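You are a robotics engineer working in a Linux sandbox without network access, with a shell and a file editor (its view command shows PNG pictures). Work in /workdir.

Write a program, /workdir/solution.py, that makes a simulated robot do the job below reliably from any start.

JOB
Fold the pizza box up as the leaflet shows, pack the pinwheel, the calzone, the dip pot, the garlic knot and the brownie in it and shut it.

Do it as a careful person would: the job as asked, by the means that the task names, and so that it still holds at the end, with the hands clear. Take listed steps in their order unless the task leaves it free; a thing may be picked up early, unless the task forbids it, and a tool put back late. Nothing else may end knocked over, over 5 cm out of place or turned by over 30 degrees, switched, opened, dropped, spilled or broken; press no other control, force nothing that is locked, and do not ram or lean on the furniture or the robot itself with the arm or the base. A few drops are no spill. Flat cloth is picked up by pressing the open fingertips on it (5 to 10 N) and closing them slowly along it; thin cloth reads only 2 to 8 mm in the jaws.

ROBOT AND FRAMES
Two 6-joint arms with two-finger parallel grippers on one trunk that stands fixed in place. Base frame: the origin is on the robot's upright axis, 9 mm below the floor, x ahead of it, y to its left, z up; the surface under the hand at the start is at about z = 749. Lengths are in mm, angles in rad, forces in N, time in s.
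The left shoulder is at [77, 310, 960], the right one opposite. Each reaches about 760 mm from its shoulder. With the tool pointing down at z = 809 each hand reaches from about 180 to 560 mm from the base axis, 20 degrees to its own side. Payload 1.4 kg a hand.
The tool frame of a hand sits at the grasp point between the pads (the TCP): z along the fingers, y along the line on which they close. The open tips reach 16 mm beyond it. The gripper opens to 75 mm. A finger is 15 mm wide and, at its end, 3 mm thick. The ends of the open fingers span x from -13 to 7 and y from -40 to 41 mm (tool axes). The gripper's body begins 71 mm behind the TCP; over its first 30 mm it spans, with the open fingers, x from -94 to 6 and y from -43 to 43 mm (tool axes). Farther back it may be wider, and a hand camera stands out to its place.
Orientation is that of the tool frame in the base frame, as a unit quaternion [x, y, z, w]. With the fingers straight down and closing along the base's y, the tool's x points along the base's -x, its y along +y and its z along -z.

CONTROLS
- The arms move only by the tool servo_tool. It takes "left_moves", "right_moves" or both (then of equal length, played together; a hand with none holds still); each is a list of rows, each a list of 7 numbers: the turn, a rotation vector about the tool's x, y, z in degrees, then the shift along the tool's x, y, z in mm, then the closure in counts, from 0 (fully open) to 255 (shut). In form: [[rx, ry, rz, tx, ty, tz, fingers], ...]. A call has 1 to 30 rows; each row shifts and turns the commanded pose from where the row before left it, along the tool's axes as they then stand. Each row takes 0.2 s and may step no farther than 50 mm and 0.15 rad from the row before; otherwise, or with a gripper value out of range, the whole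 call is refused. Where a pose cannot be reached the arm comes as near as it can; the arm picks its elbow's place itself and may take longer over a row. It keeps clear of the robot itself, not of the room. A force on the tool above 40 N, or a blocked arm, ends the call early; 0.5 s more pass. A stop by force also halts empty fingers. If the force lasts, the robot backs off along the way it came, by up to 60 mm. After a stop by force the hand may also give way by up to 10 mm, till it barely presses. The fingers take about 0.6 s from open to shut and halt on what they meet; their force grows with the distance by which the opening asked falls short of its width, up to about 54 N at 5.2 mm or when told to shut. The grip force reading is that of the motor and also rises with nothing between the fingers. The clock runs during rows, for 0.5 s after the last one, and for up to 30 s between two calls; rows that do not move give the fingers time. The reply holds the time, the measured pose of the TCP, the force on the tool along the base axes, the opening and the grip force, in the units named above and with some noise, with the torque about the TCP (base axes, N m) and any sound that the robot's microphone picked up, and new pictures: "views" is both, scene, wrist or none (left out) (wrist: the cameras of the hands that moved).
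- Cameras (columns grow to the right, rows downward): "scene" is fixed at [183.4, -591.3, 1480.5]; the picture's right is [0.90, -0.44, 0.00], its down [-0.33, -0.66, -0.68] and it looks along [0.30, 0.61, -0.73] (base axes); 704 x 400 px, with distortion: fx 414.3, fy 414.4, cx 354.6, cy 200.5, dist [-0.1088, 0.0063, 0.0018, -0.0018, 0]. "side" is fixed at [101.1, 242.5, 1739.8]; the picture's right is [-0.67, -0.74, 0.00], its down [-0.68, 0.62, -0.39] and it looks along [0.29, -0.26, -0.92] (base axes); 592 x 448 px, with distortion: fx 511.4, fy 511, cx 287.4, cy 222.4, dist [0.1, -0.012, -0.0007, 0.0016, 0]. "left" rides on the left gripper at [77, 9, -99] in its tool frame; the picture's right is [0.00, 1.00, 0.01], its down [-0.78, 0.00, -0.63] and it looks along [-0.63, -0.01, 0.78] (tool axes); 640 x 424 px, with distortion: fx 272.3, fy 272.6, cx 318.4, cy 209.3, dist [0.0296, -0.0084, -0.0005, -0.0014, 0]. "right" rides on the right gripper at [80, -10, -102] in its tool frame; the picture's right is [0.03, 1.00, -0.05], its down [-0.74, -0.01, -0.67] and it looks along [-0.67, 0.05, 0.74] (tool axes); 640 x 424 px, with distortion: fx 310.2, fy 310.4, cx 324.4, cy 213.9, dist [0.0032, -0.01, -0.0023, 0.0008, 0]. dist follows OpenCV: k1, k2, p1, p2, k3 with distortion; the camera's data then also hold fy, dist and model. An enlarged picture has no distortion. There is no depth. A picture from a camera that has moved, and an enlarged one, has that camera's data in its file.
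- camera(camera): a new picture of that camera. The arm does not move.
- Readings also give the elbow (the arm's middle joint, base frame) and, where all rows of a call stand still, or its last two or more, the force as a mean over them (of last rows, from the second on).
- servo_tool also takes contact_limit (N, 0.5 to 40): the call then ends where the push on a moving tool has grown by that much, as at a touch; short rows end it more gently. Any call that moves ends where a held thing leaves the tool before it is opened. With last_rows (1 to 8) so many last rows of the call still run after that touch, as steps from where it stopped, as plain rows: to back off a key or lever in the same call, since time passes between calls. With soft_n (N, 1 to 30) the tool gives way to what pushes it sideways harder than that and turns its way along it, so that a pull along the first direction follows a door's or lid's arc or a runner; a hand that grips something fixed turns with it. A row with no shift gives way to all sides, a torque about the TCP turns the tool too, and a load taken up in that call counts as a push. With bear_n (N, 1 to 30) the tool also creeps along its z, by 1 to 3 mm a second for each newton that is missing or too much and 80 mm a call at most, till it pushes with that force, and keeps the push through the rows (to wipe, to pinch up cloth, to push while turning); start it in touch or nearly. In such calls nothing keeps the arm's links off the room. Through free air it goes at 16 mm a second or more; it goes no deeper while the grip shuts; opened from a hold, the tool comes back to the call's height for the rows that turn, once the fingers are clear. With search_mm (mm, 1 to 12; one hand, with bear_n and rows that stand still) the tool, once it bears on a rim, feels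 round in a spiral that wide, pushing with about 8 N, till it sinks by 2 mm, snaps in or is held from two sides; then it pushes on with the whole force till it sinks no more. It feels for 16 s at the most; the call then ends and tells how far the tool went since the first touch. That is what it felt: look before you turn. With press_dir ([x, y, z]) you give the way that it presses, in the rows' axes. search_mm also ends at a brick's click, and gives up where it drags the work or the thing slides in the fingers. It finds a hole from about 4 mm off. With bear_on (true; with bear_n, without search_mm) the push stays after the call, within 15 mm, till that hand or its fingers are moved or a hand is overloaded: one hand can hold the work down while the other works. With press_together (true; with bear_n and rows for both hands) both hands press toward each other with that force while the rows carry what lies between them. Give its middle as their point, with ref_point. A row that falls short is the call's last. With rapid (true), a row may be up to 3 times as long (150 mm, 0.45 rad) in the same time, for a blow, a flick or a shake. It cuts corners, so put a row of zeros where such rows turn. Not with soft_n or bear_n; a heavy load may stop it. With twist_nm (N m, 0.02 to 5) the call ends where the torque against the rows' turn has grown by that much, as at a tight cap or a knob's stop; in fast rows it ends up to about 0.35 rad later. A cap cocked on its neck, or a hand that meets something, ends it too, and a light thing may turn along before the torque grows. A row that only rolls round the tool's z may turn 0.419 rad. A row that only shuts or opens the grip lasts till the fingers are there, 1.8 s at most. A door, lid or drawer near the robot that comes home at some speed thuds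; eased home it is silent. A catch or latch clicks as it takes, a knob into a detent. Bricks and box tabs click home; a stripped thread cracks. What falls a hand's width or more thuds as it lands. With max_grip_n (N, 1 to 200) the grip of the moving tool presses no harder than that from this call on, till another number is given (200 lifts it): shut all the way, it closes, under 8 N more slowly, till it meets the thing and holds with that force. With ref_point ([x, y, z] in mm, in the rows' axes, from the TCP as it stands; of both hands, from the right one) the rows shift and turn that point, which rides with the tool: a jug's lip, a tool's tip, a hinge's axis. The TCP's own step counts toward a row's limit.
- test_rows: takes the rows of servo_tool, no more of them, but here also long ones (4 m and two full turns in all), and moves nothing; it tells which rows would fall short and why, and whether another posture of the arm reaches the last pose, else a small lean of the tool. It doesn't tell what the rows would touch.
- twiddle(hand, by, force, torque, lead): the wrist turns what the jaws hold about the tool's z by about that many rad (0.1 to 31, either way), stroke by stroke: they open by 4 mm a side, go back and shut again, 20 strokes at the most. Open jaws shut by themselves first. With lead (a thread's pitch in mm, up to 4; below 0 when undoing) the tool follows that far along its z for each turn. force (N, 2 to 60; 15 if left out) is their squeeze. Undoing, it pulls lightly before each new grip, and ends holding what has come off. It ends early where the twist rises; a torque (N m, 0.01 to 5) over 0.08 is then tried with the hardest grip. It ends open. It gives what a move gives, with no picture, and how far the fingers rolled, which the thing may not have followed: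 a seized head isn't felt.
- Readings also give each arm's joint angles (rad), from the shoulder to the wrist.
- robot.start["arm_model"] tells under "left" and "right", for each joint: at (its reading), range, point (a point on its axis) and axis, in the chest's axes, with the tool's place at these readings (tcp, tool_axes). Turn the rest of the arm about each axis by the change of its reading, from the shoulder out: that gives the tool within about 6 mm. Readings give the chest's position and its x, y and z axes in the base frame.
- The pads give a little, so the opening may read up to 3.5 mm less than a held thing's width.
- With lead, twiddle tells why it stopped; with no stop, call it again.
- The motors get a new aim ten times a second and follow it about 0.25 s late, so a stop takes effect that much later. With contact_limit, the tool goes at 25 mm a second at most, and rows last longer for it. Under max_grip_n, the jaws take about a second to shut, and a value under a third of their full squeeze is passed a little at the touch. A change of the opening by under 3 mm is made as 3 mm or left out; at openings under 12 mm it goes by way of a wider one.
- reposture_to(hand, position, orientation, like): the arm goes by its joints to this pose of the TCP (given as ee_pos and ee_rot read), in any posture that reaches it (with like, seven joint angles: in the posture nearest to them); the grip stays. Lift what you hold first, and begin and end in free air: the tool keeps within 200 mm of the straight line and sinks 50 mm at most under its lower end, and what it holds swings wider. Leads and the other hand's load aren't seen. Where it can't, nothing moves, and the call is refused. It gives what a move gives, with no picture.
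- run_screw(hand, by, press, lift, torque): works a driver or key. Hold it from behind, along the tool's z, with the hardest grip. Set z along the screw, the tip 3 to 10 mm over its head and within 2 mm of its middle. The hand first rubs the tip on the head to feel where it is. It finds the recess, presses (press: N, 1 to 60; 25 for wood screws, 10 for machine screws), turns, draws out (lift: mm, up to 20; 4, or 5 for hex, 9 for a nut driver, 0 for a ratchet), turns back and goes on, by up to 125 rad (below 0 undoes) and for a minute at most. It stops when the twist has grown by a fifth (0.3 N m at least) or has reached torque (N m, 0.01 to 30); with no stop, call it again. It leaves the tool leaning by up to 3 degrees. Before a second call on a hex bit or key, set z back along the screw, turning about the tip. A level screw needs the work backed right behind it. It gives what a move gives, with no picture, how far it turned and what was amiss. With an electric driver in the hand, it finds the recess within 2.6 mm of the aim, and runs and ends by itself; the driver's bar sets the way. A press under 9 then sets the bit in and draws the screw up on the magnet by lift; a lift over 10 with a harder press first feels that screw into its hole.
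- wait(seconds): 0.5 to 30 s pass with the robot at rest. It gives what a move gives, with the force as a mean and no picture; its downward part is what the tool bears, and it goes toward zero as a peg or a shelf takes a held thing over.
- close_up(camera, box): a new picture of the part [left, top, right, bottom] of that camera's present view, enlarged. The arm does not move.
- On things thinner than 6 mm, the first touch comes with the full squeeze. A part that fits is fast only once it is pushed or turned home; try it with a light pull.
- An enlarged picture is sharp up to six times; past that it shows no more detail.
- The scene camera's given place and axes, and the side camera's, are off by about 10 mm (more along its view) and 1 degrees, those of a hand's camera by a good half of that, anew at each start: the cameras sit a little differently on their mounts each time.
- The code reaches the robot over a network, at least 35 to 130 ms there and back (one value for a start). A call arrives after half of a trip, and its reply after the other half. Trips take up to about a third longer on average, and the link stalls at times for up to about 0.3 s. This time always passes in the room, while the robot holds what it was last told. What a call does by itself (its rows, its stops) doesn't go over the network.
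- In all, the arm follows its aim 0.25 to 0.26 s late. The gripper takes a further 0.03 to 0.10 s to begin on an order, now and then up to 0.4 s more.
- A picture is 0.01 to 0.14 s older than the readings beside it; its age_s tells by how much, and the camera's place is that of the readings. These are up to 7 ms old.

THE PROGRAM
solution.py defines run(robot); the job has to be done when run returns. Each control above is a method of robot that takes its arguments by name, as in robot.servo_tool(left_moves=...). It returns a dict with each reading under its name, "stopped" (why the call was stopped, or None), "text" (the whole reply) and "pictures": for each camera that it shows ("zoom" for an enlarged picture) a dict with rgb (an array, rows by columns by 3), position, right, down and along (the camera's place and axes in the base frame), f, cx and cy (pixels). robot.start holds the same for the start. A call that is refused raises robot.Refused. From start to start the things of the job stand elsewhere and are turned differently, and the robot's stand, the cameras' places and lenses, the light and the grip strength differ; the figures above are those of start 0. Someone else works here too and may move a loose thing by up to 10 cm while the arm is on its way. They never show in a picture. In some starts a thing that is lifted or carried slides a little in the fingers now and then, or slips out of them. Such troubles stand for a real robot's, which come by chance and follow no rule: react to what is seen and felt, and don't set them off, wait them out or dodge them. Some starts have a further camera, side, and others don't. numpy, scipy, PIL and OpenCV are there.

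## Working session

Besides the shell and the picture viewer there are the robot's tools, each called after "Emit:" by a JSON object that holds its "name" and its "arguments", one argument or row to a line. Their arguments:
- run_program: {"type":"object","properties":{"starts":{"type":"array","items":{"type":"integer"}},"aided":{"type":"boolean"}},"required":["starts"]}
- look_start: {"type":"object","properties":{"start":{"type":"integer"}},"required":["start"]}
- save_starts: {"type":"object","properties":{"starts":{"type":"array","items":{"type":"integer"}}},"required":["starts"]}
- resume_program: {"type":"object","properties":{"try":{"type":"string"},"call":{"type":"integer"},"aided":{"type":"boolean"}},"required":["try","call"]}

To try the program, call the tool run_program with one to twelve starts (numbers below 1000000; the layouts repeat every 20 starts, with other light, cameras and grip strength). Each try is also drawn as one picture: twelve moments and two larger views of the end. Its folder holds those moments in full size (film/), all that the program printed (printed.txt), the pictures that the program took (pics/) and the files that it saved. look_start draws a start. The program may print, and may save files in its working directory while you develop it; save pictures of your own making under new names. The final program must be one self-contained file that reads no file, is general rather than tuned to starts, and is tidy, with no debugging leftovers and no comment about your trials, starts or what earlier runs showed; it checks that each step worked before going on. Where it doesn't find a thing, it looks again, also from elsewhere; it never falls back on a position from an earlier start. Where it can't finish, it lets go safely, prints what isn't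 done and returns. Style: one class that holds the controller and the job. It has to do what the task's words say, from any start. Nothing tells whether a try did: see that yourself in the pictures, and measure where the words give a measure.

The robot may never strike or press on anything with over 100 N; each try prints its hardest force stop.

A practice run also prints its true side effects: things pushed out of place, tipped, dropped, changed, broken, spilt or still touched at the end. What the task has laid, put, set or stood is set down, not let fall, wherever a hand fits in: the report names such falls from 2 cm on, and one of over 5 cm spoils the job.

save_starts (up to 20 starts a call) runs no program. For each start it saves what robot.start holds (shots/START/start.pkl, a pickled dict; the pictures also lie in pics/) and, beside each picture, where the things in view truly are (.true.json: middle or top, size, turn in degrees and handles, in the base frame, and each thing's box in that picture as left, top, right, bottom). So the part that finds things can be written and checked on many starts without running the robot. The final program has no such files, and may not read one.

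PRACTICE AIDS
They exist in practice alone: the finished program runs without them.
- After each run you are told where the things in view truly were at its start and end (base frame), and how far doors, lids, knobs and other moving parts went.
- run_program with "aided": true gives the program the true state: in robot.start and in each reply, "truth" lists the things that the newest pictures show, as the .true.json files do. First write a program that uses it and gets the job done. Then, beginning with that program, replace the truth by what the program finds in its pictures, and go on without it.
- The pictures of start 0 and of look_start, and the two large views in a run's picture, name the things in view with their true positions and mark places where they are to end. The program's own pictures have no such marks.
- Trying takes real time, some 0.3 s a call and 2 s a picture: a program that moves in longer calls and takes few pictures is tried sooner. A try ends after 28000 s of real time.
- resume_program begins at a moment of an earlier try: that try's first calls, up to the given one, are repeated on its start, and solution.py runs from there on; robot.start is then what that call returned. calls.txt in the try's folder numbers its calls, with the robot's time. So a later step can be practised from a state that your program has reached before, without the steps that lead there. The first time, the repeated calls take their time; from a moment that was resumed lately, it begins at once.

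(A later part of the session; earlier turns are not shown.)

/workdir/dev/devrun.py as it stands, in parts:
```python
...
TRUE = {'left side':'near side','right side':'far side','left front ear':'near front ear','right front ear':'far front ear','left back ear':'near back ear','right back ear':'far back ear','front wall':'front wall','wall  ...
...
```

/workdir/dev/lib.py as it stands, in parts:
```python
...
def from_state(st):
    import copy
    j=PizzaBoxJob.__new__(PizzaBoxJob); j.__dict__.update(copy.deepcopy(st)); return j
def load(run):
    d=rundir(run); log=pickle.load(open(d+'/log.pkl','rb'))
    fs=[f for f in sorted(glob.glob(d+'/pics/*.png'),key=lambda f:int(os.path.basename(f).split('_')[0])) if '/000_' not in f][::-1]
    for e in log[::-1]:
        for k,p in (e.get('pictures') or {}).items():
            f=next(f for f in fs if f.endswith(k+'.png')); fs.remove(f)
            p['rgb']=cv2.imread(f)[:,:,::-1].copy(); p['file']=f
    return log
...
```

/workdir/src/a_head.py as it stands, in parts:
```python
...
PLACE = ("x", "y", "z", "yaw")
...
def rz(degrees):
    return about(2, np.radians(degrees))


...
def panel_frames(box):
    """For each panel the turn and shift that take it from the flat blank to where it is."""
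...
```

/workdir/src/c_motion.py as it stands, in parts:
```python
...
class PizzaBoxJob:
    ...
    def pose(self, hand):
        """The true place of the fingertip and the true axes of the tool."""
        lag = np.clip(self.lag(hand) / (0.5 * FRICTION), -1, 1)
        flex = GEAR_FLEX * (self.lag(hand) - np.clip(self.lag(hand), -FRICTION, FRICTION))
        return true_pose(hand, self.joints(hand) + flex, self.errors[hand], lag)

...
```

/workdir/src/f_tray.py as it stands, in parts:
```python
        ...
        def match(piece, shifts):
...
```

```bash
cd /workdir && cat src/c_motion.py; cat dev/inbox.py; python3 dev/inbox.py 070
```

```text
class Trouble(Exception):
    """A step could not be done as planned."""


class PizzaBoxJob:
    """The controller of the two arms and the job itself."""

    def __init__(self, robot):
        self.robot = robot
        self.reading = robot.start
        self.heard = ""
        self.opening = {hand: OPEN for hand in SIDE}
        self.command = {hand: chain(hand, self.joints(hand))[:2] for hand in SIDE}
        self.errors = {hand: unpack_errors(np.zeros(ERROR_COUNT)) for hand in SIDE}
        self.friction = {hand: FRICTION.copy() for hand in SIDE}
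        self.bias = {hand: np.zeros(6) for hand in SIDE}
        self.fixed, self.mount = {}, {}
        for name, picture in robot.start["pictures"].items():
            view = self.as_view(name, picture)
            if name in SIDE:
                tip, axes = self.command[name]
                self.mount[name] = (axes.T @ (view["position"] - tip), axes.T @ view["axes"])
            else:
                self.fixed[name] = view
        self.box = dict.fromkeys([*PANELS, *PLACE], 0.0)
        self.blocks = {"plate": PLATE, "trunk": TRUNK}
        self.table_edge = None
        self.reserved, self.guesses = [], ()
        self.white = {name: np.full(3, 215.0) for name in robot.start["pictures"]}
        self.food = {}
        self.random = np.random.default_rng(0)

    # ------------------------------------------------------------------ moving

    def joints(self, hand):
        """The motors' angles, sharpened by the finer reading of the tool's place."""
        j, s = self.reading[hand + "_joint angles"], -SIDE[hand]
        q = np.array([s * j[0], j[1], j[3], j[4], s * (j[5] - np.pi / 2), s * j[6]])
        axes = chain(hand, q)[1]
        fine = inverse(hand, self.reading[hand + "_ee_pos"] + axes @ TIP, axes)
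        return fine if np.max(np.abs(fine - q)) < 0.02 else q

    def width(self, hand):
        return self.reading[hand + "_gripper_width"]

    def lag(self, hand):
        """How far each motor is from its command."""
        return self.joints(hand) - inverse(hand, *self.command[hand])

    def pose(self, hand):
        """The true place of the fingertip and the true axes of the tool."""
        lag = np.clip(self.lag(hand) / (0.5 * FRICTION), -1, 1)
        flex = GEAR_FLEX * (self.lag(hand) - np.clip(self.lag(hand), -FRICTION, FRICTION))
        return true_pose(hand, self.joints(hand) + flex, self.errors[hand], lag)

    def motor_angles(self, hand, tip, axes):
        """What the motors read when the fingertip truly has this pose."""
        lean = turned(self.errors[hand]["lean"])
        q = inverse(hand, (tip - shoulder(hand)) @ lean + shoulder(hand), lean.T @ axes)
        return q - reading_error(hand, q, self.errors[hand])

    def rows(self, poses):
        """The rows of one call that lead the hands from their commands through poses of the fingertips."""
        moves = {hand + "_moves": [] for hand in poses}
        for hand, way in poses.items():
            closure = int(round(255 * (1 - self.opening[hand] / OPEN)))
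            for (p0, r0), (p1, r1) in zip([self.command[hand], *way], way[:ROWS]):
                row = [*np.degrees(turn_of(r0.T @ r1)), *(r0.T @ (p1 - r1 @ TIP - p0) + TIP)]
                moves[hand + "_moves"].append([*map(float, row), closure])
        return moves

    def reachable(self, poses):
        """Commanded poses in steps that rows can take, drawn back a little where the robot would meet itself."""
        for _ in range(6):
            poses = {hand: between(self.command[hand], way, 46, 0.145) for hand, way in poses.items()}
            count = max(map(len, poses.values()))
            poses = {hand: way + way[-1:] * (count - len(way)) for hand, way in poses.items()}
            verdict = self.robot.test_rows(**self.rows(poses))["text"]
            shorts = re.findall(r"(\w+) hand would fall short: row ([\d, ]+)\(row \d+: (.*?);", verdict)
            if not shorts:
                return poses
            self.note("SHORT", verdict[:110], np.int32(np.degrees(inverse(shorts[0][0], *poses[shorts[0][0]][int(shorts[0][1].split(",")[0]) - 1]))))
            for hand, numbers, reason in shorts:
                away = 4 * SIDE[hand] * ALONG if "other arm" in reason else 4 * ACROSS + 2 * UP
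                spots = np.array([poses[hand][int(number) - 1][0] for number in numbers.split(",")])
                poses[hand] = [(tip + away * (np.linalg.norm(spots - tip, axis=1).min() < 6), axes) for tip, axes in poses[hand]]
        raise Trouble(reason)

    def play(self, tracks, squeeze=200):
        """Send lists of commanded joint angles, one entry a row, to one or both arms."""
        reach = LOWER - [0, 0, 0.12, 0, 0, 0]
        poses = {hand: [chain(hand, np.clip(q, reach, UPPER))[:2] for q in tracks[hand]] for hand in tracks}
        while any(poses.values()):
            poses, done = self.reachable(poses), ROWS
            self.reading = self.robot.servo_tool(**self.rows(poses), max_grip_n=squeeze)
            self.command.update({hand: way[:done][-1] for hand, way in poses.items()})
            self.heard += "".join(re.findall(r"heard:.*", self.reading["text"]))
            stopped = self.reading["stopped"] or "".join(re.findall(r".*out of reach", self.reading["text"]))
            if stopped:
                self.command = {hand: chain(hand, self.joints(hand))[:2] for hand in SIDE}
                if self.reading["stopped"] and "left the tool" not in stopped:
                    raise Trouble(stopped)
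                done = int(re.search(r"\d+", stopped + " 1")[0])
            poses = {hand: way[done:] for hand, way in poses.items()}

    def settle(self, hand):
        """Give a free arm its command outright, so that later rows count from a known pose."""
        tip, axes = self.command[hand]
        with suppress(self.robot.Refused):
            self.reading = self.robot.reposture_to(
                hand=hand, position=(tip - axes @ TIP).tolist(), orientation=Rotation.from_matrix(axes).as_quat().tolist(),
                like=[float(angle) for angle in self.reading[hand + "_joint angles"]])

    def astray(self, hand):
        """Whether a free arm is too far from its command: the robot drops the command when a hold ends."""
        return np.any(np.abs(self.lag(hand)) > 1.3 * FRICTION + 0.04)

    def lead(self, hand, q, way):
        """What a command needs beyond q for joints that move that way (-1 to 1) to get there."""
        friction = self.friction[hand].copy()
        friction[1] *= 0.3 + 0.075 * abs(gravity_torques(hand, q)[1])
        return friction * way + self.bias[hand]

    def track(self, hand, stops, step, rest):
        """Commands that take the fingertip through stops: place, axes and perhaps force and torque."""
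        q0, way, track = self.joints(hand), np.zeros(6), []
        for tip, axes, *load in between(self.pose(hand), stops, step, min(0.12, step / 100)):
            q = self.motor_angles(hand, tip, axes)
            way = np.clip(way + (q - q0) / np.radians(0.15), -1, 1)
            track.append(q + self.lead(hand, q, way) + overreach(hand, q, *load))
            q0 = q
        return track + (track[-1:] or [inverse(hand, *self.command[hand])]) * rest

    def move(self, hand, *stops, step=20, rest=0, squeeze=200):
        self.play({hand: self.track(hand, stops, step, rest)}, squeeze)

    def insist(self, hand, stops, step, most, squeeze=200, hold=None):
        """Push through stops one by one, aiming up to most farther where the hand falls behind.

        If the other hand holds the work at the stop hold, it resists being dragged, and the stops follow it.
        """
        other, extra, resist = OTHER[hand], NONE, NONE
        anchor = self.pose(other)[0]

        def drift():
            return (self.pose(other)[0] - anchor) * [1, 1, 0]

        for tip, *rest in stops:
            tracks = {hand: self.track(hand, [(tip + drift() + extra, *rest)], step, 0)}
            if hold and np.linalg.norm(drift()) > 3:
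                resist = capped(resist - 1.5 * drift(), 30)
                tracks[other] = self.track(other, [(hold[0] + resist, *hold[1:])], 44, 0)[-1:]
            self.play(tracks, squeeze)
            self.note("   insist", np.int32(np.round(np.r_[(tip + drift() - self.pose(hand)[0]) @ rz(self.box["yaw"]), np.linalg.norm(drift())])))
            if np.linalg.norm(drift()) > 30:
                raise Trouble("the box slides away")
            extra = capped(extra + 0.6 * (tip + drift() - self.pose(hand)[0]), most)

    def glide(self, hand, tips, axes, corrections=0):
        """Lead a free hand exactly through places: a joint that goes on the same way keeps the lead that it has."""
        for count, tip in enumerate([*tips, *tips[-1:] * corrections]):
            if count >= len(tips) and np.linalg.norm(self.pose(hand)[0] - tip) < 2:
                break
            goal = self.motor_angles(hand, tip, axes)
            lack = goal - self.motor_angles(hand, *self.pose(hand))
            turning = (lack * (self.lag(hand) + self.bias[hand]) > 0) & (np.abs(lack) > 0.003)
            lead = np.where(turning, self.lead(hand, goal, 0.7 * np.sign(lack)), -self.lag(hand))
            self.play({hand: [self.joints(hand) + lack * share + lead for share in (0.5, 1)]}, GENTLE)
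            self.note("   insist", np.int32(np.round(self.pose(hand)[0] - tip)))

    def surroundings(self, hand, tips, axes, width, load=(), apart=()):
        """How far the arm is from itself, the robot's plate, the tray and the leaflet at these poses."""
        q = self.motor_angles(hand, tips, axes)
        balls = arm_balls(hand, tips, axes, width)
        lower, upper = balls[..., :-UPPER_ARM, :], balls[..., -UPPER_ARM:, :]
        gaps = [block_gaps(lower, block).min(-1) for name, block in self.blocks.items() if name not in apart]
        camera = np.linalg.norm(upper[..., :3] - (tips + axes @ (BODY_BALLS[-1, :3] - TIP))[..., None, :], axis=-1)
        as_read = block_gaps(hand_balls(*chain(hand, q + overreach(hand, q, *load))[:2], width + 10), PLATE)
        return np.min([*gaps, as_read.min(-1) - 2, camera.min(-1) - 66], 0)

    def room(self, hand, tips, axes, *more, **named):
        """As surroundings, and also from the limits of its joints."""
        q = self.motor_angles(hand, tips, axes)
        limits = np.minimum(150 * slack(q) - 7, 60 * (q[..., 2] - LOWER[2]))
        return np.minimum(self.surroundings(hand, tips, axes, *more, **named), limits)

    def clearance(self, hand, tips, axes, width, other=None):
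        """As surroundings, and also from the table, the box and the other arm in its present or a given pose."""
        balls, shapes = arm_balls(hand, tips, axes, width), [panel_frames({**self.box, **guess}) for guess in [{}, *self.guesses]]
        others = arm_balls(OTHER[hand], *(other or self.pose(OTHER[hand]))[:2], self.opening[OTHER[hand]])
        gaps = [panel_gaps(balls, frames, name) for frames in shapes for name in PANELS
                if frames is shapes[0] or not np.allclose(frames[name][0], shapes[0][name][0])]
        gaps += [ball_gaps(balls, others), balls[..., 2] - balls[..., 3] - self.box["z"] - 25]
        return np.minimum(np.min(gaps, (0, -1)), self.surroundings(hand, tips, axes, width))

    def free_way(self, hand, goal, other=None):
        """Poses that lead to goal along a straight line of the joints, bent round what is in the way."""
        start, width = self.pose(hand), max(self.opening[hand], self.width(hand))
        q0, q1 = inverse(hand, *start), inverse(hand, *goal[:2])
        count = int(max(np.linalg.norm(goal[0] - start[0]) / 28, np.max(np.abs(q1 - q0)) / 0.115)) + 3
        tips, turns, _, _ = chain(hand, np.linspace(q0, q1, count))
        tips[:, 2] = np.maximum(tips[:, 2], min(start[0][2], goal[0][2]))
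        share = np.linspace(0, 1, count)[1:-1, None]
        arches = np.sin(np.pi * share) ** 0.6 * np.c_[1 - share, share]
        ends = self.clearance(hand, tips[[0, -1]], turns[[0, -1]], width, other)
        wanted = np.minimum(np.min(ends + 7 * count * np.c_[share, 1 - share] - 7, 1), 26)
        bulges = np.array([0, 40, 80, 140])[:, None, None] * np.array([UP, UP])
        for spread in (70, 90, 50, 90, 50, 30, 90, 50, 30, 20):
            q = self.motor_angles(hand, tips[1:-1] + arches @ bulges, turns[1:-1] + 0 * bulges[:, :1, None])
            q = inverse(hand, tips[1:-1] + arches @ bulges, turns[1:-1]) + np.clip(q, LOWER + 0.04, UPPER - 0.04) - q
            ways = chain(hand, q)[:2]
            gaps = self.clearance(hand, *ways, width, other)
            lacks = np.maximum(wanted - gaps, 0)
            best = np.argmin(np.sum(lacks ** 2, 1) + np.linalg.norm(bulges, axis=(1, 2)) / 2)
            if lacks[best].max() < 7:
                break
            bulges = bulges[best] + self.random.normal(0, spread, (24, 2, 3)) * (np.arange(24) > 0)[:, None, None]
        if np.any((lacks[best] > 10) & (gaps[best] < 3)):
            raise Trouble(f"the {hand} arm has no free way")
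        return [*zip(ways[0][best], ways[1][best]), goal[:2]]

    def swing(self, goals, rest=0, squeeze=200):
        """Take one or both hands to poses through free air; where their ways cross, one after the other."""
        def balls(hand, *poses):
            return np.concatenate([arm_balls(hand, *pose[:2], OPEN) for pose in poses])

        def go(ways):
            self.play({hand: self.track(hand, way, 44, rest) for hand, way in ways.items()}, squeeze)

        for hand in filter(self.astray, SIDE):
            self.command[hand] = chain(hand, self.joints(hand))[:2]
            self.settle(hand)
        gaps = {hand: ball_gaps(balls(hand, goal), balls(OTHER[hand], self.pose(OTHER[hand]))).min()
                for hand, goal in goals.items()}
        order = sorted(goals, key=gaps.get, reverse=True)
        if len(goals) > 1 and min(gaps.values()) > 25:
            ways = {hand: self.free_way(hand, goal, goals[OTHER[hand]]) for hand, goal in goals.items()}
            if ball_gaps(*(balls(hand, *way[::-2]) for hand, way in ways.items())).min() > 20:
                return go(ways)
        if gaps[order[0]] < 20:
            self.play({OTHER[order[0]]: self.track(OTHER[order[0]], self.free_way(OTHER[order[0]], self.parking(OTHER[order[0]])), 44, 0)})
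        for hand in order:
            go({hand: self.free_way(hand, goals[hand])})

    def parking(self, hand):
        """A pose to the side in which the arm hides little of the table from the scene camera."""
        table = np.array([(x, y, 760.0) for x in range(200, 600, 40) for y in range(-350, 351, 50)])
        poses = [(np.array([x, y * SIDE[hand], 990.0]), facing(180 + turn * SIDE[hand]))
                 for x, y, turn in ((230, 520, 40), (130, 560, 60), (330, 500, 30), (400, 450, 20))]
        return min(poses, key=lambda pose: behind_balls(self.fixed["scene"]["position"], table,
                                                        arm_balls(hand, *pose, OPEN)).sum() // 8)

    def park(self, *hands):
        self.swing({hand: self.parking(hand) for hand in hands})

    def at(self, x, y, z):
        """A point of the box frame in the base frame."""
        return self.along([x, y, z]) + [self.box["x"], self.box["y"], self.box["z"]]

    def along(self, vector):
        """A direction or axes of the box frame in the base frame."""
        return rz(self.box["yaw"]) @ np.asarray(vector, float)

    def local(self, point):
        """A point of the base frame in the box frame."""
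        return (point - self.at(0, 0, 0)) @ rz(self.box["yaw"])

    def placed(self, stops):
        """Stops of the box frame in the base frame."""
        return [(self.at(*tip), *map(self.along, rest)) for tip, *rest in stops]

    def approach(self, routine):
        """Swing the hands to where they begin a routine."""
        firsts = openers(routine)
        self.opening.update({hand: part["opening"] for hand, part in firsts.items()})
        self.swing({hand: self.placed(part["stops"])[0] for hand, part in firsts.items()})

    def perform(self, routine):
        last = {}
        for part in routine:
            hand, stops = part["hand"], self.placed(part["stops"])
            self.opening[hand], last[hand] = part["opening"], stops[-1] if stops else last[hand]
            if part["firm"]:
                self.insist(hand, stops, part["step"], part["firm"], hold=last.get(OTHER[hand]))
            else:
                self.move(hand, *stops, step=part["step"], rest=part["rest"], squeeze=part["squeeze"])
            self.tr(part)
exec(open('/workdir/dev/lib.py').read())
for d in sorted(glob.glob('/workdir/runs/'+sys.argv[1]+'*')):
    L=pickle.load(open(d+'/log.pkl','rb')); last={}; o={}
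    for e in L:
        T={t['name']:t for t in e.get('truth') or []}
        if 'pizza box' not in T: continue
        b=T['pizza box']
        for k in FOOD:
            if k in T:
                p=(np.array(T[k]['centre'])-b['centre'])@rz(b['yaw']); p[2]=T[k]['foot_top_z'][0]-b['centre'][2]
                if np.abs(p[:2]).max()<95 and (k in last or p[2]<3) and np.linalg.norm(p-last.get(k,999))>2.9: last[k]=p; o.setdefault(k,[]).append('%d:%s'%(e['n'],str(np.int32(np.round(p)).tolist()).replace(' ','')))
    if o: print(d[-7:],[l[1:5] for l in open(d+'/notes.txt') if 'to shut' in l],*[k[:4]+' '+' '.join(v[:6]) for k,v in o.items()],sep=' | ')
start21 | ['1669'] | pinw 1350:[56,-52,1] 1741:[56,-55,1] 1794:[57,-52,2] 1979:[57,-52,-30] 1981:[57,-63,-45] 1987:[57,-65,1] | calz 1420:[-46,-49,1] 1731:[-47,-53,1] 1743:[-47,-46,1] 1749:[-47,-43,1] 1979:[-47,-44,-26] 1981:[-52,-69,-43] | dip  1484:[-35,47,1] 1899:[-33,45,0] 1979:[-36,10,-6] 1981:[-44,-30,-28] 1987:[-44,-29,1] 2087:[-44,-31,-25] | garl 1550:[52,60,1] 1731:[52,57,2] 1749:[55,56,2] 1979:[55,48,11] 1981:[66,-22,-18] 1987:[66,-18,1] | brow 1651:[15,0,1] 1733:[18,-2,1] 1979:[19,-8,-12] 1981:[8,-45,-36] 1987:[9,-46,1] 2087:[9,-48,-33]
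start25 | ['1345'] | pinw 1063:[-58,60,2] 1065:[-57,56,4] 1384:[-57,56,1] | calz 1129:[44,55,1] 1131:[47,51,6] 1135:[48,50,2] | dip  1195:[-55,-48,1] | garl 1261:[57,-44,2] | brow 1327:[1,-5,2]
start27 | ['1340'] | pinw 1021:[56,59,1] | calz 1120:[-47,-47,1] | dip  1190:[49,-50,1] | garl 1258:[-58,61,1] | brow 1320:[-17,16,1]
start28 | ['1611'] | pinw 1288:[-58,57,2] | calz 1385:[48,53,2] | dip  1457:[57,-50,2] 1638:[56,-53,2] | garl 1523:[-47,-51,2] | brow 1585:[-7,28,2] 1636:[-6,25,2]
start29 | ['1497'] | pinw 1188:[-48,53,1] | calz 1285:[-41,-47,2] | dip  1357:[55,-44,1] | garl 1415:[59,65,1] | brow 1479:[-2,6,1] 1520:[-3,3,1] 1538:[-2,6,1]
start31 | ['1424'] | pinw 1089:[54,56,2] | calz 1190:[-40,53,2] | dip  1264:[-50,-50,2] | garl 1332:[57,-51,2] | brow 1402:[14,-8,2]
start34 | ['1447'] | pinw 1134:[52,58,2] | calz 1233:[-41,-50,2] | dip  1301:[-40,50,2] | garl 1369:[48,-52,2] | brow 1429:[26,6,2] 1485:[22,6,2]
start35 | ['1688'] | pinw 1297:[-47,56,2] | calz 1400:[48,-43,2] 1719:[49,-46,2] | dip  1511:[53,43,2] | garl 1575:[-47,-56,2] | brow 1670:[-3,-5,2]
start36 | ['1416'] | pinw 1107:[50,57,2] | calz 1173:[-47,-46,2] | dip  1233:[-46,57,2] | garl 1330:[48,-37,2] | brow 1396:[-11,0,2]
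start37 | ['1599'] | pinw 1274:[-49,51,2] | calz 1365:[-51,-46,1] | dip  1437:[52,-45,2] | garl 1511:[58,61,1] | brow 1581:[9,25,1]
start38 | ['1449'] | pinw 1148:[54,-48,2] | calz 1237:[-49,-37,2] 1239:[-47,-40,5] 1241:[-47,-40,2] | dip  1309:[-46,55,2] | garl 1371:[60,54,2] | brow 1431:[14,13,2]
start39 | ['1486', '2747'] | pinw 1175:[-53,-49,2] 2431:[-58,-64,-47] 2433:[-59,-66,2] 2551:[-59,-63,2] 2559:[-58,-66,2] 2636:[-60,-65,0] | calz 1271:[-45,61,2] 1277:[-47,58,1] 2038:[-50,59,2] 2431:[-54,-19,-21] 2433:[-50,-19,2] 2520:[-50,-16,2] | dip  1341:[54,-40,2] 2431:[57,-65,-46] 2433:[59,-66,2] 2502:[60,-61,2] | garl 1401:[55,51,2] 2011:[55,54,0] 2050:[55,51,2] 2431:[54,-24,-19] 2433:[56,-19,2] 2502:[56,-14,2] | brow 1459:[7,27,2] 1463:[9,25,5] 1465:[9,25,2] 2431:[-2,-51,-34] 2433:[1,-69,2] 2520:[2,-56,2]
```

```bash
cd /workdir && cat dev/devrun.py dev/lib.py; cat dev/x10.py dev/x7.py; sed -n 1,110p src/a_head.py
```

```text
LIMIT = 16
import pickle, time, base64, zlib, traceback, copy
np.set_printoptions(precision=1, suppress=True, linewidth=220)
TRUE = {'left side':'near side','right side':'far side','left front ear':'near front ear','right front ear':'far front ear','left back ear':'near back ear','right back ear':'far back ear','front wall':'front wall','wall top':'wall top','inner wall':'inner wall','back wall':'back wall','lid':'lid','left lid wing':'near wing','right lid wing':'far wing','lid flap':'flap'}
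def strip(o):
    if isinstance(o, dict): return {k: (np.zeros(v.shape[:2]+(0,), np.uint8) if k == 'rgb' else strip(v)) for k, v in o.items()}
    if isinstance(o, (list, tuple)): return type(o)(strip(v) for v in o)
    return copy.deepcopy(o)
def fmt(v):
    if isinstance(v, (float, np.floating)): return '%.2f' % v if abs(v) < 10 else '%.1f' % v
    if isinstance(v, dict): return '{' + ', '.join(f'{k}: {fmt(x)}' for k, x in v.items()) + '}'
    if isinstance(v, (list, tuple)): return '[' + ', '.join(fmt(x) for x in v) + ']'
    return str(v)
class Tap:
    def __init__(s, robot):
        s.r = robot; s.start = robot.start; s.Refused = robot.Refused; s.n = 0; s.log = []; s.truth = {}; s.job = None; s.said = {}
    def __getattr__(s, name):
        f = getattr(s.r, name)
        def g(**k):
            r = f(**k); s.n += 1
            if name == 'test_rows': return r
            for t in r.get('truth') or []: s.truth[t['name']] = {**t, 'n': s.n}
            s.log.append({**strip(r), 'n': s.n, 'call': name, 'state': s.job.state() if r.get('pictures') else None, 'cmd': dict(s.job.command)})
            extra = [l for l in r['text'].split('\n') if name == 'servo_tool' and not l.startswith(('clock', 'left_', 'right_', 'chest', 'left joints', 'right joints', 'stops so far'))]
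            if r.get('stopped') or extra: s.job.note('!!', str(r.get('stopped') or extra)[:110])
            return r
        return g
class Dev(PizzaBoxJob):
    def __init__(s, robot):
        t = Tap(robot); t.job = s; s.kept = {}; s.out = open('notes.txt', 'w')
        super().__init__(t)
        if STATE:
            st = pickle.loads(zlib.decompress(base64.b64decode(STATE))); t.n = st.pop('n'); s.__dict__.update(st)
    def state(s): return {**strip({k: v for k, v in s.__dict__.items() if k not in ('robot', 'kept', 'out')}), 'n': s.robot.n}
    def note(s, *a):
        print(f'[{s.robot.n} {s.reading["clock"]:.0f}s]', *map(fmt, a), file=s.out, flush=True)
        if a[0] in ('TROUBLE', 'AGAIN'):
            s.robot.troubles = s.robot.__dict__.get('troubles', 0) + 1
            if s.robot.troubles > LIMIT: raise RuntimeError('too many troubles')
    def keep(s, k, v): s.kept[k] = strip(v)
    def mark(s, k): s.kept['mark ' + k] = s.state(); s.note('MARK', k)
    def tr(s, tag='', pic=False):
        if pic: s.shot()
        if isinstance(tag, dict) and not tag['stops']:
            h = tag['hand']; tag = '%s w%.1f g%.0f' % (h[0].upper(), s.width(h), s.reading[h + '_gripper_force'])
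        if isinstance(tag, dict):
            h = tag['hand']; p, r = s.pose(h); e = s.local(p) - tag['stops'][-1][0]
            tag = '%s %s e%s r%s w%.1f g%.0f' % (h[0].upper(), np.int32(np.round(s.local(p))), np.int32(np.round(e)), np.int32(np.round(np.degrees(turn_of(s.along(np.eye(3)).T @ r @ tag['stops'][-1][1].T)))), s.width(h), s.reading[h + '_gripper_force'])
            tag = re.sub(r'\[ +', '[', re.sub(' +', ' ', tag))
        T = s.robot.truth; n = s.robot.n; o = []
        if 'pizza box' in T:
            b = T['pizza box']; short = lambda k: ''.join(w[0] for w in k.split()) if k not in ('front wall', 'lid', 'flap') else k.split()[0]
            now = {short(v): T['pizza box ' + k]['now'] for k, v in TRUE.items() if 'pizza box ' + k in T and T['pizza box ' + k]['n'] == n}
            if b['n'] == n: now.update(X=b['centre'][0], Y=b['centre'][1], YAW=b['yaw'], TILT=b.get('tilt', 0))
                if abs(v - s.robot.said.get(k, 0)) > 1.01: s.robot.said[k] = v; o.append('%s=%.0f' % (k, v))
        s.note(tag, '|', *o)
    def track_box(s, views, reach):
        r = super().track_box(views, reach); T = s.robot.truth; short = lambda k: ''.join(w[0] for w in k.split()) if k not in ('front wall', 'lid', 'flap') else k.split()[0]
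        if 'pizza box' in T and hasattr(s, 'off'):
            t = from_truth(T, s.box, s.robot.n - 3)
            s.tr('seen ' + str(np.round([s.box[k] - t[k] for k in PLACE] - s.off, 1)[[0, 1, 3]]) + ' '.join(' WRONG %s=%.0f(%.0f)' % (short(v), s.box[v], t[v]) for k, v in TRUE.items() if T.get('pizza box ' + k, {'n': 0})['n'] >= s.robot.n - 3 and abs(s.box[v] - t[v]) > 6))
        else:
            now = {**{short(k): s.box[k] for k in list(PANELS)[1:]}, 'X': s.box['x'], 'Y': s.box['y'], 'YAW': s.box['yaw']}; o = []
                if abs(v - s.robot.said.get(k, 0)) > 4: s.robot.said[k] = v; o.append('%s=%.0f' % (k, v))
            s.note('seen', *o)
        return r
    def true_food(s, k):
        t = s.robot.truth[k]; c = np.array(t['centre']) + s.off[:3]
        return np.array([c[0], c[1], t['foot_top_z'][0] + s.off[2], t['yaw'], t['size'][1] / np.ptp(FOOD[k][:, 1])])
    def search_food(s, views):
        old = s.food; super().search_food(views)
        if all(k in s.robot.truth for k in FOOD) and hasattr(s, 'off'): old = {k: s.true_food(k) for k in FOOD}
        s.note('  food', len(views), *['%s%s' % (k[:3], np.int32(np.round(s.food[k][:2] - old[k][:2] if k in old else s.food[k][:2])).tolist() if k in s.food else ' MISSING') for k in FOOD if k not in s.food or k not in old or np.linalg.norm(s.food[k][:2] - old[k][:2]) > 4])
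    def calibrate(s):
        if STATE: return
        super().calibrate()
        if s.robot.truth:
            s.look(list(s.fixed)[-1]); t = from_truth(s.robot.truth, s.box, s.robot.n - 3); s.off = np.array([s.box[k] - t[k] for k in PLACE]); s.note('off', s.off)
    def survey_table(s):
        if not STATE: super().survey_table(); s.mark('cal')
    def shot(s, p=(0, 0, 20), w=420, cams=('scene', 'side')):
        for c in cams:
            v = s.fixed[c]; P = s.at(*p); (u, vv), _ = project(v, P); r = v['f'] * w / 2 / np.linalg.norm(P - v['position']); H, W = v['rgb'].shape[:2]
            s.robot.close_up(camera=c, box=[int(max(0, u - r)), int(max(0, vv - r * .7)), int(min(W, u + r)), int(min(H, vv + r * .7))])
def run(robot):
    j = Dev(robot)
    t0 = time.time()
    try: experiment(j)
    except Exception: j.note('\n'.join([l for l in traceback.format_exc().split('\n') if '^^' not in l and not l.startswith('  File')][-3:]))
    j.note('real', time.time() - t0, 'cpu', time.process_time())
    pickle.dump(j.robot.log, open('log.pkl', 'wb')); pickle.dump(j.kept, open('kept.pkl', 'wb'))
import glob,pickle,json,os,sys
exec(''.join(open(f).read() for f in sorted(glob.glob('/workdir/src/*.py'))))
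np.set_printoptions(precision=2,suppress=True,linewidth=200)
PizzaBoxJob.note=lambda s,*a:print(*a)
PizzaBoxJob.keep=PizzaBoxJob.mark=PizzaBoxJob.tr=lambda s,*a,**k:None
class Fake:
    def __init__(s,st): s.start=st
def from_start(n): return PizzaBoxJob(Fake(pickle.load(open(f'/workdir/shots/{n}/start.pkl','rb'))))
def true_start(n):
    return {t['name']:t for f in glob.glob(f'/workdir/shots/{n}/pics/*.true.json') for t in json.load(open(f))['things']}
def rundir(run): return sorted(glob.glob(f'/workdir/runs/{run}*'))[0]
def kept(run): return pickle.load(open(rundir(run)+'/kept.pkl','rb'))
def from_state(st):
    import copy
    j=PizzaBoxJob.__new__(PizzaBoxJob); j.__dict__.update(copy.deepcopy(st)); return j
def load(run):
    d=rundir(run); log=pickle.load(open(d+'/log.pkl','rb'))
    fs=[f for f in sorted(glob.glob(d+'/pics/*.png'),key=lambda f:int(os.path.basename(f).split('_')[0])) if '/000_' not in f][::-1]
    for e in log[::-1]:
        for k,p in (e.get('pictures') or {}).items():
            f=next(f for f in fs if f.endswith(k+'.png')); fs.remove(f)
            p['rgb']=cv2.imread(f)[:,:,::-1].copy(); p['file']=f
    return log
D=np.radians
def views_of(run,first=0,last=10**9):
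    out=[]
    for e in load(run):
        if e.get('pictures') and first<=e['n']<=last:
            j=from_state(e['state']); k,p=next(iter(e['pictures'].items()))
            name=k if k!='zoom' else min(j.fixed,key=lambda c:np.linalg.norm(j.fixed[c]['position']-p['position']))
            class R:
                def camera(s,camera): return {'pictures':{camera:p}}
            j.robot=R(); out.append({**j.look(name),'n':e['n'],'truth':e.get('truth'),'job':j,'zoom':k=='zoom'})
    return out
CALS='057_start1 056_start2 057_start3 054_start5 056_start8 057_start10 057_start12 056_start15 057_start16'.split()
def from_cal(run):
    j=from_state(kept(run)['mark cal']); j.blocks['trunk']=TRUNK
    if 'food' not in j.blocks: m,a,h=j.blocks['tray']; j.blocks.update(tray=(m,a,h-[0,0,16]),food=(m,a,h-[10,10,0]))
    return j
FAIL = 1
def experiment(j):
    if FAIL:
        with j.attempt(CLOSED, *AJAR):
            j.begin(j.arrange(lambda: [shut_lid(j.box)], [{"back wall": 90, "lid": angle} for angle in (0, 45)]))
    j.shut()
def experiment(j): j.run()
"""Fold a pizza box from its flat blank, pack five pieces of food in it and shut it.

Lengths are in mm. The box frame has its origin on the table under the middle of the
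base, x across the box (away from the robot), y toward the lid and z up.
"""
import re
from contextlib import contextmanager, suppress
from functools import partial
from itertools import product

import cv2
import numpy as np
from scipy.ndimage import map_coordinates
from scipy.optimize import least_squares
from scipy.spatial.distance import cdist
from scipy.spatial.transform import Rotation

SIDE = {"left": 1.0, "right": -1.0}
OTHER = {"left": "right", "right": "left"}
ACROSS, ALONG, UP = np.eye(3)
NONE = np.zeros(3)
DOWN = np.diag([-1.0, 1.0, -1.0])
OPEN, SHUT = 75.0, 0.0
ROWS = 30
TRIES = 6
PLACE = ("x", "y", "z", "yaw")

# The arms: link lengths, joint limits, joint stiffness (N m / rad), friction (rad) and weights (N).
TCP = np.array([44.0, 0.0, 166.3])
TIP = np.array([1.5, 0.0, 15.0])
TIP_CORNERS = np.array([[6.3, -38.5, 14.2], [6.3, 38.5, 14.2]])
LOWER = np.array([-2.5, -1.5, 0.42, -1.535, -1.535, -2.059])
UPPER = np.array([2.5, 2.05, 3.05, 1.535, 1.535, 2.059])
STIFFNESS = np.array([80.0, 80.0, 80.0, 10.0, 10.0, 10.0])
GEAR_FLEX = 0.09
FRICTION = np.radians([0.4, 1.3, 0.95, 1.25, 1.0, 0.72])
PLATE = (np.array([0.0, 0.0, 821.0]), np.eye(3), np.array([162.0, 440.0, 37.0]))
TRUNK = (np.array([-55.0, 0.0, 1250.0]), np.eye(3), np.array([55.0, 55.0, 430.0]))
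WEIGHTS = 9.81 * np.array([0, 1.47, 0.98, 0.47, 0.4, 0.6])

# What is unknown about an arm, each with its count and expected size.
ARM_ERRORS = {
    "lens": (3, 8.0), "aim": (3, 0.012), "zero": (6, np.radians([1, 1, 1, 4, 4, 4])),
    "shift": (3, 20.0), "lean": (3, 0.02), "sag": (6, np.radians([0, 0.06, 0.06, 0.6, 0.6, 0])),
    "play": (6, 0.002),
}
ERROR_COUNT = sum(count for count, _ in ARM_ERRORS.values())

# The blank: for each panel its parent, a point on its crease, the crease's axis and its outline.
CARD = 3.0


def mirrored(outline):
    return [(-x, y) for x, y in outline[::-1]]


def symmetric(half):
    return half + mirrored(half)


WALL = [(96.5, -98.2), (147.3, -98.2), (147.3, 98.2), (96.5, 98.2)]
FRONT_EAR = [(99.5, -98.2), (99.5, -157.6), (135.2, -157.6), (145.3, -137.6), (145.3, -98.2)]
BACK_EAR = [(145.3, 98.2), (145.3, 136.4), (135.2, 156.4), (99.5, 156.4), (99.5, 98.2)]
WING = [(92.2, 159.0), (100.6, 160.8), (109.3, 166.1), (117.6, 175.4), (126.1, 188.9),
        (134.7, 205.8), (134.7, 321.5), (92.2, 338.3)]
SLOT = [(34.8, -97.0), (34.8, -92.4), (71.4, -92.4), (71.4, -97.0)]
PANELS = {
    "base": (None, (0, 0), (1, 0), symmetric([(96.5, -101.5), (96.5, 101.5)])),
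    "far side": ("base", (96.5, 0), (0, -1), WALL),
    "near side": ("base", (-96.5, 0), (0, 1), mirrored(WALL)),
    "far front ear": ("far side", (122, -98.2), (-1, 0), FRONT_EAR),
    "near front ear": ("near side", (-122, -98.2), (-1, 0), mirrored(FRONT_EAR)),
    "far back ear": ("far side", (122, 98.2), (1, 0), BACK_EAR),
    "near back ear": ("near side", (-122, 98.2), (1, 0), mirrored(BACK_EAR)),
    "front wall": ("base", (0, -101.5), (-1, 0),
                   symmetric([(97.7, -152.6), (97.7, -107.0), (96.5, -101.5)])),
    "wall top": ("front wall", (0, -152.6), (-1, 0), symmetric([(93.5, -159.5), (93.5, -152.6)])),
    "inner wall": ("wall top", (0, -159.5), (-1, 0),
                   symmetric([(36.0, -207.8), (37.5, -210.8), (69.0, -210.8), (70.5, -207.8),
                              (90.5, -207.8), (93.5, -159.5)])),
    "back wall": ("base", (0, 101.5), (1, 0), symmetric([(96.4, 101.5), (96.4, 152.6)])),
    "lid": ("back wall", (0, 152.6), (1, 0), symmetric([(92.2, 152.6), (92.2, 345.5)])),
    "far wing": ("lid", (92.2, 250), (0, -1), WING),
    "near wing": ("lid", (-92.2, 250), (0, 1), mirrored(WING)),
    "flap": ("lid", (0, 345.5), (1, 0), symmetric([(86.8, 345.5), (75.2, 387.8)])),
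}

# The angles of the panels when the front wall is locked or has sprung back, and when the lid is shut or is not.
LOCKED = {"far side": 89, "near side": 89, "far front ear": 89, "near front ear": 89,
          "front wall": 90, "wall top": 81, "inner wall": 98}
CURLED = {"front wall": 50, "wall top": 50, "inner wall": 60}
CLOSED = {"back wall": 90, "lid": 92, "far wing": 89, "near wing": 89, "flap": 87, "far back ear": 89, "near back ear": 89}
FRONT_GRIP = np.array([0.0, -98.0, 22.0])
AJAR = [{"back wall": 88, "lid": 76}, {"back wall": 70, "lid": 50}, {"back wall": 45, "lid": 35}]


def ring(radius, z, first=0, last=337.5, count=16):
    angles = np.radians(np.linspace(first, last, count))
    return np.stack([radius * np.cos(angles), radius * np.sin(angles), np.full(count, z)], 1)


# The food: points on the surface of each piece, from the middle of its foot. It is gripped along y.
FOOD = {
    "pinwheel": np.r_[ring(24, 0), ring(25.5, 8), ring(24, 16), ring(19, 19)],
    "calzone": np.r_[ring(37, 2, -10, 190), ring(36, 8, -10, 190), ring(29, 16, -8, 188), ring(14, 23) + [0, 12, 0]] - [0, 15, 0],
    "dip pot": np.r_[ring(22, 0), ring(26, 19), ring(26, 21.5)],
    "garlic knot": np.r_[ring(15, 0), ring(21, 8), ring(17, 16), ring(8, 22)],
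    "brownie": np.r_[ring(31, 0, 45, 315, 4), ring(30, 22, 45, 315, 4)],
}
WINGS = ("near wing", "far wing")
```

```bash
cd /workdir && cat dev/prim.py | head -30; grep -n "def panel_frames" -A22 src/a_head.py
cat > dev/tuck.py <<'E'
exec(open('/workdir/dev/lib.py').read())
exec(open('/workdir/dev/devrun.py').read().split('def strip')[0])
import re
def rowsof(d, which=0):
    L=pickle.load(open(d+'/log.pkl','rb'))
    N=[int(re.match(r'\[(\d+)',l)[1]) for l in open(d+'/notes.txt') if re.search(r'\] R \[-?\d+ -(8|9)\d 14\d\]',l)]
    if len(N)<=which: return
    n0=N[which]; st=[e['state'] for e in L if e['state'] and e['n']<n0][-1]
    j=from_state(st); off=j.off
    for e in L:
        if n0<=e['n']<=n0+46 and e['call']=='servo_tool':
            T={t['name']:t for t in e.get('truth') or []}
            if 'pizza box' not in T: continue
            b=T['pizza box']; box=dict(j.box); box.update({v:T['pizza box '+k]['now'] for k,v in TRUE.items() if 'pizza box '+k in T})
            box.update(x=b['centre'][0]+off[0],y=b['centre'][1]+off[1],yaw=b['yaw']+off[3])
            j.reading=e; j.command=e['cmd']
            nxt=[f for f in L if f['n']>e['n']]
            j.command=nxt[0]['cmd'] if nxt else e['cmd']
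            loc=lambda p:(p-[box['x'],box['y'],box['z']])@rz(box['yaw'])
            R,s=panel_frames({**box,**dict.fromkeys(PLACE,0.0)})['flap']
            edge=R@[0,387.8,1.5]+s; crease=R@[0,345.5,1.5]+s
            mv=(np.array([box['x']-j.box['x'],box['y']-j.box['y'],0]))@rz(j.box['yaw'])
            yield e['n'],loc(j.pose('right')[0]),loc(j.pose('left')[0]),mv,box['yaw']-j.box['yaw'],box,crease,edge,b.get('tilt',0)
if __name__=='__main__':
  for d in sorted(glob.glob('/workdir/runs/'+sys.argv[1]+'*')):
    print(d)
    for n,r,l,mv,dy,box,c,ed,t in list(rowsof(d,int(sys.argv[3]) if len(sys.argv)>3 else 0))[:int(sys.argv[2]) if len(sys.argv)>2 else 99]:
        print(n,'R %3.0f %4.0f %4.0f'%tuple(r),'L %4.0f'%l[1],'box %3.0f %3.0f %3.0f t%.0f'%(mv[0],mv[1],dy,t),'bw %3.0f lid %3.0f flap %3.0f fw %3.0f wt %3.0f'%tuple(box[k] for k in('back wall','lid','flap','front wall','wall top')),'crease %4.0f %3.0f edge %4.0f %3.0f'%(*c[1:],*ed[1:]))
E
python3 dev/tuck.py 070_start21;python3 dev/tuck.py 070_start39 15; python3 dev/tuck.py 070_start25 19
```

```text
D=np.radians
FOODS=('pinwheel','calzone','dip pot','garlic knot','brownie')
def from_truth(T,box,n):
    box=dict(box); got=[]
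    for k,v in TRUE.items():
        t=T.get('pizza box '+k)
        if t: box[v]=t['now']
        if t and t['n']>=n: got.append((v,t['pivot']))
    b=T['pizza box']; free=[k for k in ('back wall','lid','near side','far side','front wall','wall top') if k not in dict(got)]
    def res(x):
        F=panel_frames({**box,**dict(zip([*PLACE,*free],x))}); w=1 if b['n']>=n else .01
        return np.concatenate([F[v][0]@[*PANELS[v][1],1.5]+F[v][1]-p for v,p in got]+[w*(x[:3]+[0,0,1.5]-b['centre']),[w*(x[3]-b['yaw'])],.02*(x[4:]-[box[k] for k in free])])
    box.update(zip([*PLACE,*free],least_squares(res,[*b['centre'],b['yaw'],*[box[k] for k in free]],loss='soft_l1').x)); return box
def truebox(j,look=True,k=4):
    if look: j.look(list(j.fixed)[-1])
    t=from_truth(j.robot.truth,j.box,j.robot.n-k+1)
    if not hasattr(j,'off'): j.off=np.array([j.box[k]-t[k] for k in PLACE]); j.note('off',j.off); j.z0=j.box['z']
    j.box.update(t); j.box.update(zip(PLACE,j.off+[t[k] for k in PLACE]),z=j.z0)
270:def panel_frames(box):
271-    """For each panel the turn and shift that take it from the flat blank to where it is."""
272-    frames = {"base": (rz(box["yaw"]), np.array([box["x"], box["y"], box["z"]]))}
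273-    for name, (parent, point, axis, _) in PANELS.items():
274-        if parent:
275-            r0, t0 = frames[parent]
276-            fold = about(abs(axis[1]), np.radians(box[name]) * sum(axis))
277-            pivot = np.array([*point, CARD / 2])
278-            frames[name] = (r0 @ fold, t0 + apply(r0, pivot - fold @ pivot))
279-    return frames
280-
281-
282-def locked(box):
283-    """Whether the front wall is rolled over the ears; nothing else keeps it upright."""
284-    return box["front wall"] > 78
285-
286-
287-def family(name):
288-    """A panel and all that hang on it."""
289-    return [name, *(member for child in PANELS if PANELS[child][0] == name for member in family(child))]
290-
291-
292-def rod(first, last, count):
/workdir/runs/070_start21
1715 R  -3  -89  146 L  -18 box   1  -2   0 t0 bw  22 lid  66 flap  57 fw  90 wt  82 crease  158 213 edge  123 238
1717 R  -2  -89  106 L  -20 box   1  -2   0 t0 bw  22 lid  72 flap  62 fw  90 wt  82 crease  137 213 edge   98 230
1719 R  -1  -90  105 L  107 box   1  -2   0 t0 bw  90 lid  72 flap  62 fw  90 wt  82 crease  -83 111 edge -113  81
1721 R  -2  -85   98 L  108 box   1  -2   0 t0 bw  86 lid  78 flap  67 fw  90 wt  82 crease  -80 106 edge -107  73
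1723 R  -2  -82   91 L  108 box  -1   1  -1 t0 bw  86 lid   9 flap  77 fw  90 wt  82 crease   88 245 edge   47 251
1725 R  -3  -79   85 L  108 box  -1   3  -1 t0 bw  86 lid   9 flap  85 fw  90 wt  82 crease   87 245 edge   45 244
1727 R  -5  -73   79 L  110 box  -1   5  -1 t0 bw  86 lid   9 flap  99 fw  90 wt  82 crease   87 245 edge   46 234
1729 R  -4  -67   78 L  113 box  -1   5  -1 t0 bw  86 lid  81 flap 112 fw  90 wt  82 crease  -84  93 edge  -77  51
1731 R  -6  -62   79 L  110 box  -0   6  -2 t0 bw  87 lid  80 flap 124 fw  90 wt  82 crease  -84  96 edge  -68  56
1733 R  -7  -58   77 L  114 box  -0   5  -3 t0 bw  88 lid  80 flap 129 fw  90 wt  82 crease  -85  95 edge  -66  57
1735 R  -7  -56   68 L  107 box   1   4  -4 t0 bw  90 lid  80 flap 137 fw  90 wt  82 crease  -89  84 edge  -64  50
1737 R  -7  -57   71 L  108 box  10  -4   0 t0 bw  90 lid  79 flap 135 fw  90 wt  82 crease  -89  87 edge  -65  53
1739 R  -5  -58   78 L  117 box   9  -8  -1 t0 bw  90 lid  77 flap 131 fw  90 wt  82 crease  -87  94 edge  -67  57
1741 R  -5  -57   78 L  112 box   4   3  -2 t0 bw  86 lid  82 flap 127 fw  90 wt  82 crease  -85  89 edge  -66  51
1743 R  -3  -78   56 L  111 box   7   4   0 t0 bw  90 lid   9 flap 133 fw  90 wt  82 crease   70 243 edge   44 209
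1745 R  -3  -77   55 L  108 box   7   4   0 t0 bw  90 lid  90 flap 137 fw  90 wt  82 crease  -92  52 edge  -61  23
1747 R  -4  -79   55 L  109 box   7   4   0 t0 bw  90 lid  90 flap 138 fw  90 wt  82 crease  -92  52 edge  -60  23
1749 R  -2  -78   55 L  105 box   8  -2  -2 t1 bw  90 lid  90 flap 141 fw  90 wt  82 crease  -92  50 edge  -59  23
1751 R  -3  -78   55 L  106 box   7  -2  -2 t0 bw  90 lid  90 flap 138 fw  90 wt  82 crease  -92  52 edge  -60  24
1753 R  -3  -77   56 L  106 box   7  -2  -2 t0 bw  90 lid  90 flap 138 fw  90 wt  83 crease  -92  52 edge  -60  24
1755 R   2 -105  127 L  106 box   7  -3  -2 t0 bw  90 lid  84 flap  94 fw  90 wt  83 crease  -91  70 edge  -92  27
1757 R  -2 -103  128 L  201 box   7  -3  -2 t0 bw  51 lid  55 flap  58 fw  90 wt  83 crease   80 227 edge   40 238
1759 R -54 -102  214 L  148 box   7  -3  -2 t0 bw  22 lid  55 flap  83 fw  90 wt  83 crease  193 208 edge  154 223
/workdir/runs/070_start39
1530 R  -3  -89  144 L  -18 box   0  -1  -0 t0 bw  23 lid  65 flap  56 fw  90 wt  82 crease  153 215 edge  119 239
1532 R  -2  -91  107 L  -18 box   0  -1  -0 t0 bw  23 lid  71 flap  60 fw  90 wt  82 crease  133 214 edge   95 232
1534 R  -2  -91  106 L  110 box   0  -1  -0 t0 bw  90 lid  71 flap  60 fw  90 wt  82 crease  -82 113 edge -114  85
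1536 R  -2  -86   99 L  108 box   1   0  -0 t0 bw  86 lid  77 flap  68 fw  90 wt  82 crease  -79 109 edge -106  76
1538 R  -1  -85   90 L  108 box  -0   1  -0 t0 bw  86 lid  11 flap  72 fw  90 wt  82 crease   82 244 edge   41 253
1540 R  -1  -83   86 L  108 box   0   4  -0 t0 bw  86 lid  11 flap  76 fw  90 wt  82 crease   82 244 edge   40 249
1542 R  -1  -80   82 L  108 box  -0   8  -0 t0 bw  86 lid  11 flap  82 fw  90 wt  82 crease   81 244 edge   39 245
1544 R  -1  -79   83 L  109 box  -0   8  -0 t0 bw  86 lid  11 flap  84 fw  90 wt  82 crease   81 244 edge   39 243
1546 R  -1  -78   83 L  110 box  -0   8  -0 t0 bw  86 lid  11 flap  84 fw  90 wt  82 crease   81 244 edge   39 243
1548 R  -1  -78   83 L  111 box  -0   8  -0 t0 bw  86 lid  11 flap  84 fw  90 wt  83 crease   81 244 edge   39 243
1550 R  -1  -78   83 L  111 box  -0   8  -0 t0 bw  86 lid  11 flap  85 fw  90 wt  86 crease   82 244 edge   39 243
1552 R  -0  -76   84 L  110 box  -0   9  -0 t0 bw  86 lid  81 flap  83 fw  89 wt  87 crease  -83  96 edge  -97  56
1554 R   1  -84   62 L  106 box  -0   8  -0 t0 bw  90 lid  11 flap  47 fw  90 wt  87 crease   64 242 edge   28 264
1556 R   1  -84   59 L  107 box  -0   7  -0 t0 bw  90 lid  11 flap  25 fw  90 wt  87 crease   64 242 edge   39 276
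1558 R   1  -85   59 L  107 box  -0   7  -0 t0 bw  90 lid  11 flap   5 fw  89 wt  87 crease   64 242 edge   52 283
/workdir/runs/070_start25
1360 R  -3  -92  144 L  -21 box  -1   1   1 t0 bw  22 lid  65 flap  56 fw  90 wt  83 crease  158 213 edge  124 239
1362 R  -1  -92  107 L  -22 box  -1   1   1 t0 bw  22 lid  71 flap  62 fw  90 wt  83 crease  138 213 edge  100 231
1364 R  -1  -92  107 L  107 box  -1   1   1 t0 bw  90 lid  71 flap  62 fw  90 wt  83 crease  -82 114 edge -112  85
1366 R  -1  -87   99 L  108 box  -1   1   1 t0 bw  86 lid  77 flap  69 fw  90 wt  83 crease  -79 109 edge -106  76
1368 R  -0  -84   91 L  108 box  -1   3  -0 t0 bw  86 lid  10 flap  74 fw  90 wt  83 crease   84 244 edge   43 252
1370 R  -1  -80   86 L  108 box  -2   4  -0 t0 bw  86 lid  10 flap  82 fw  90 wt  83 crease   83 244 edge   41 245
1372 R  -1  -75   79 L  107 box  -2   4  -0 t0 bw  88 lid  10 flap 100 fw  90 wt  83 crease   75 243 edge   35 231
1374 R  -2  -71   78 L  106 box  -2   4  -0 t0 bw  90 lid  78 flap 110 fw  90 wt  83 crease  -87  92 edge  -81  50
1376 R  -3  -71   80 L  106 box   1   3   1 t0 bw  90 lid  78 flap 110 fw  90 wt  83 crease  -87  94 edge  -81  52
1378 R  -2  -72   74 L  106 box   1   3   1 t0 bw  90 lid  80 flap 111 fw  90 wt  83 crease  -88  87 edge  -80  45
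1380 R  -2  -72   67 L  106 box   1   3   1 t0 bw  90 lid  10 flap 111 fw  90 wt  83 crease   68 243 edge   32 221
1382 R  -1  -75   64 L  105 box   1   2   1 t0 bw  90 lid  10 flap 100 fw  90 wt  83 crease   66 242 edge   26 227
1384 R  -1  -76   61 L  106 box   3  -6  -0 t0 bw  89 lid  10 flap  92 fw  90 wt  84 crease   73 243 edge   31 236
1386 R  12  -90   63 L  113 box   3  -8  -1 t0 bw  87 lid  10 flap  89 fw  90 wt  84 crease   79 244 edge   37 239
1388 R   3  -86   50 L  112 box  -0  -4  -1 t0 bw  88 lid  10 flap  86 fw  90 wt  84 crease   78 244 edge   36 241
1390 R   2  -86   51 L  107 box  -5   3  -1 t0 bw  88 lid  10 flap  86 fw  90 wt  84 crease   78 244 edge   36 241
1392 R   2  -85   51 L  107 box  -5   3  -1 t0 bw  88 lid  10 flap  86 fw  90 wt  84 crease   78 244 edge   35 241
1394 R  10  -81   54 L  107 box  -4   3  -1 t0 bw  88 lid  94 flap  86 fw  90 wt  84 crease  -90  46 edge  -91   4
1396 R  11  -80   54 L  106 box  -4   3  -1 t0 bw  88 lid  94 flap  86 fw  90 wt  84 crease  -90  46 edge  -91   4
```

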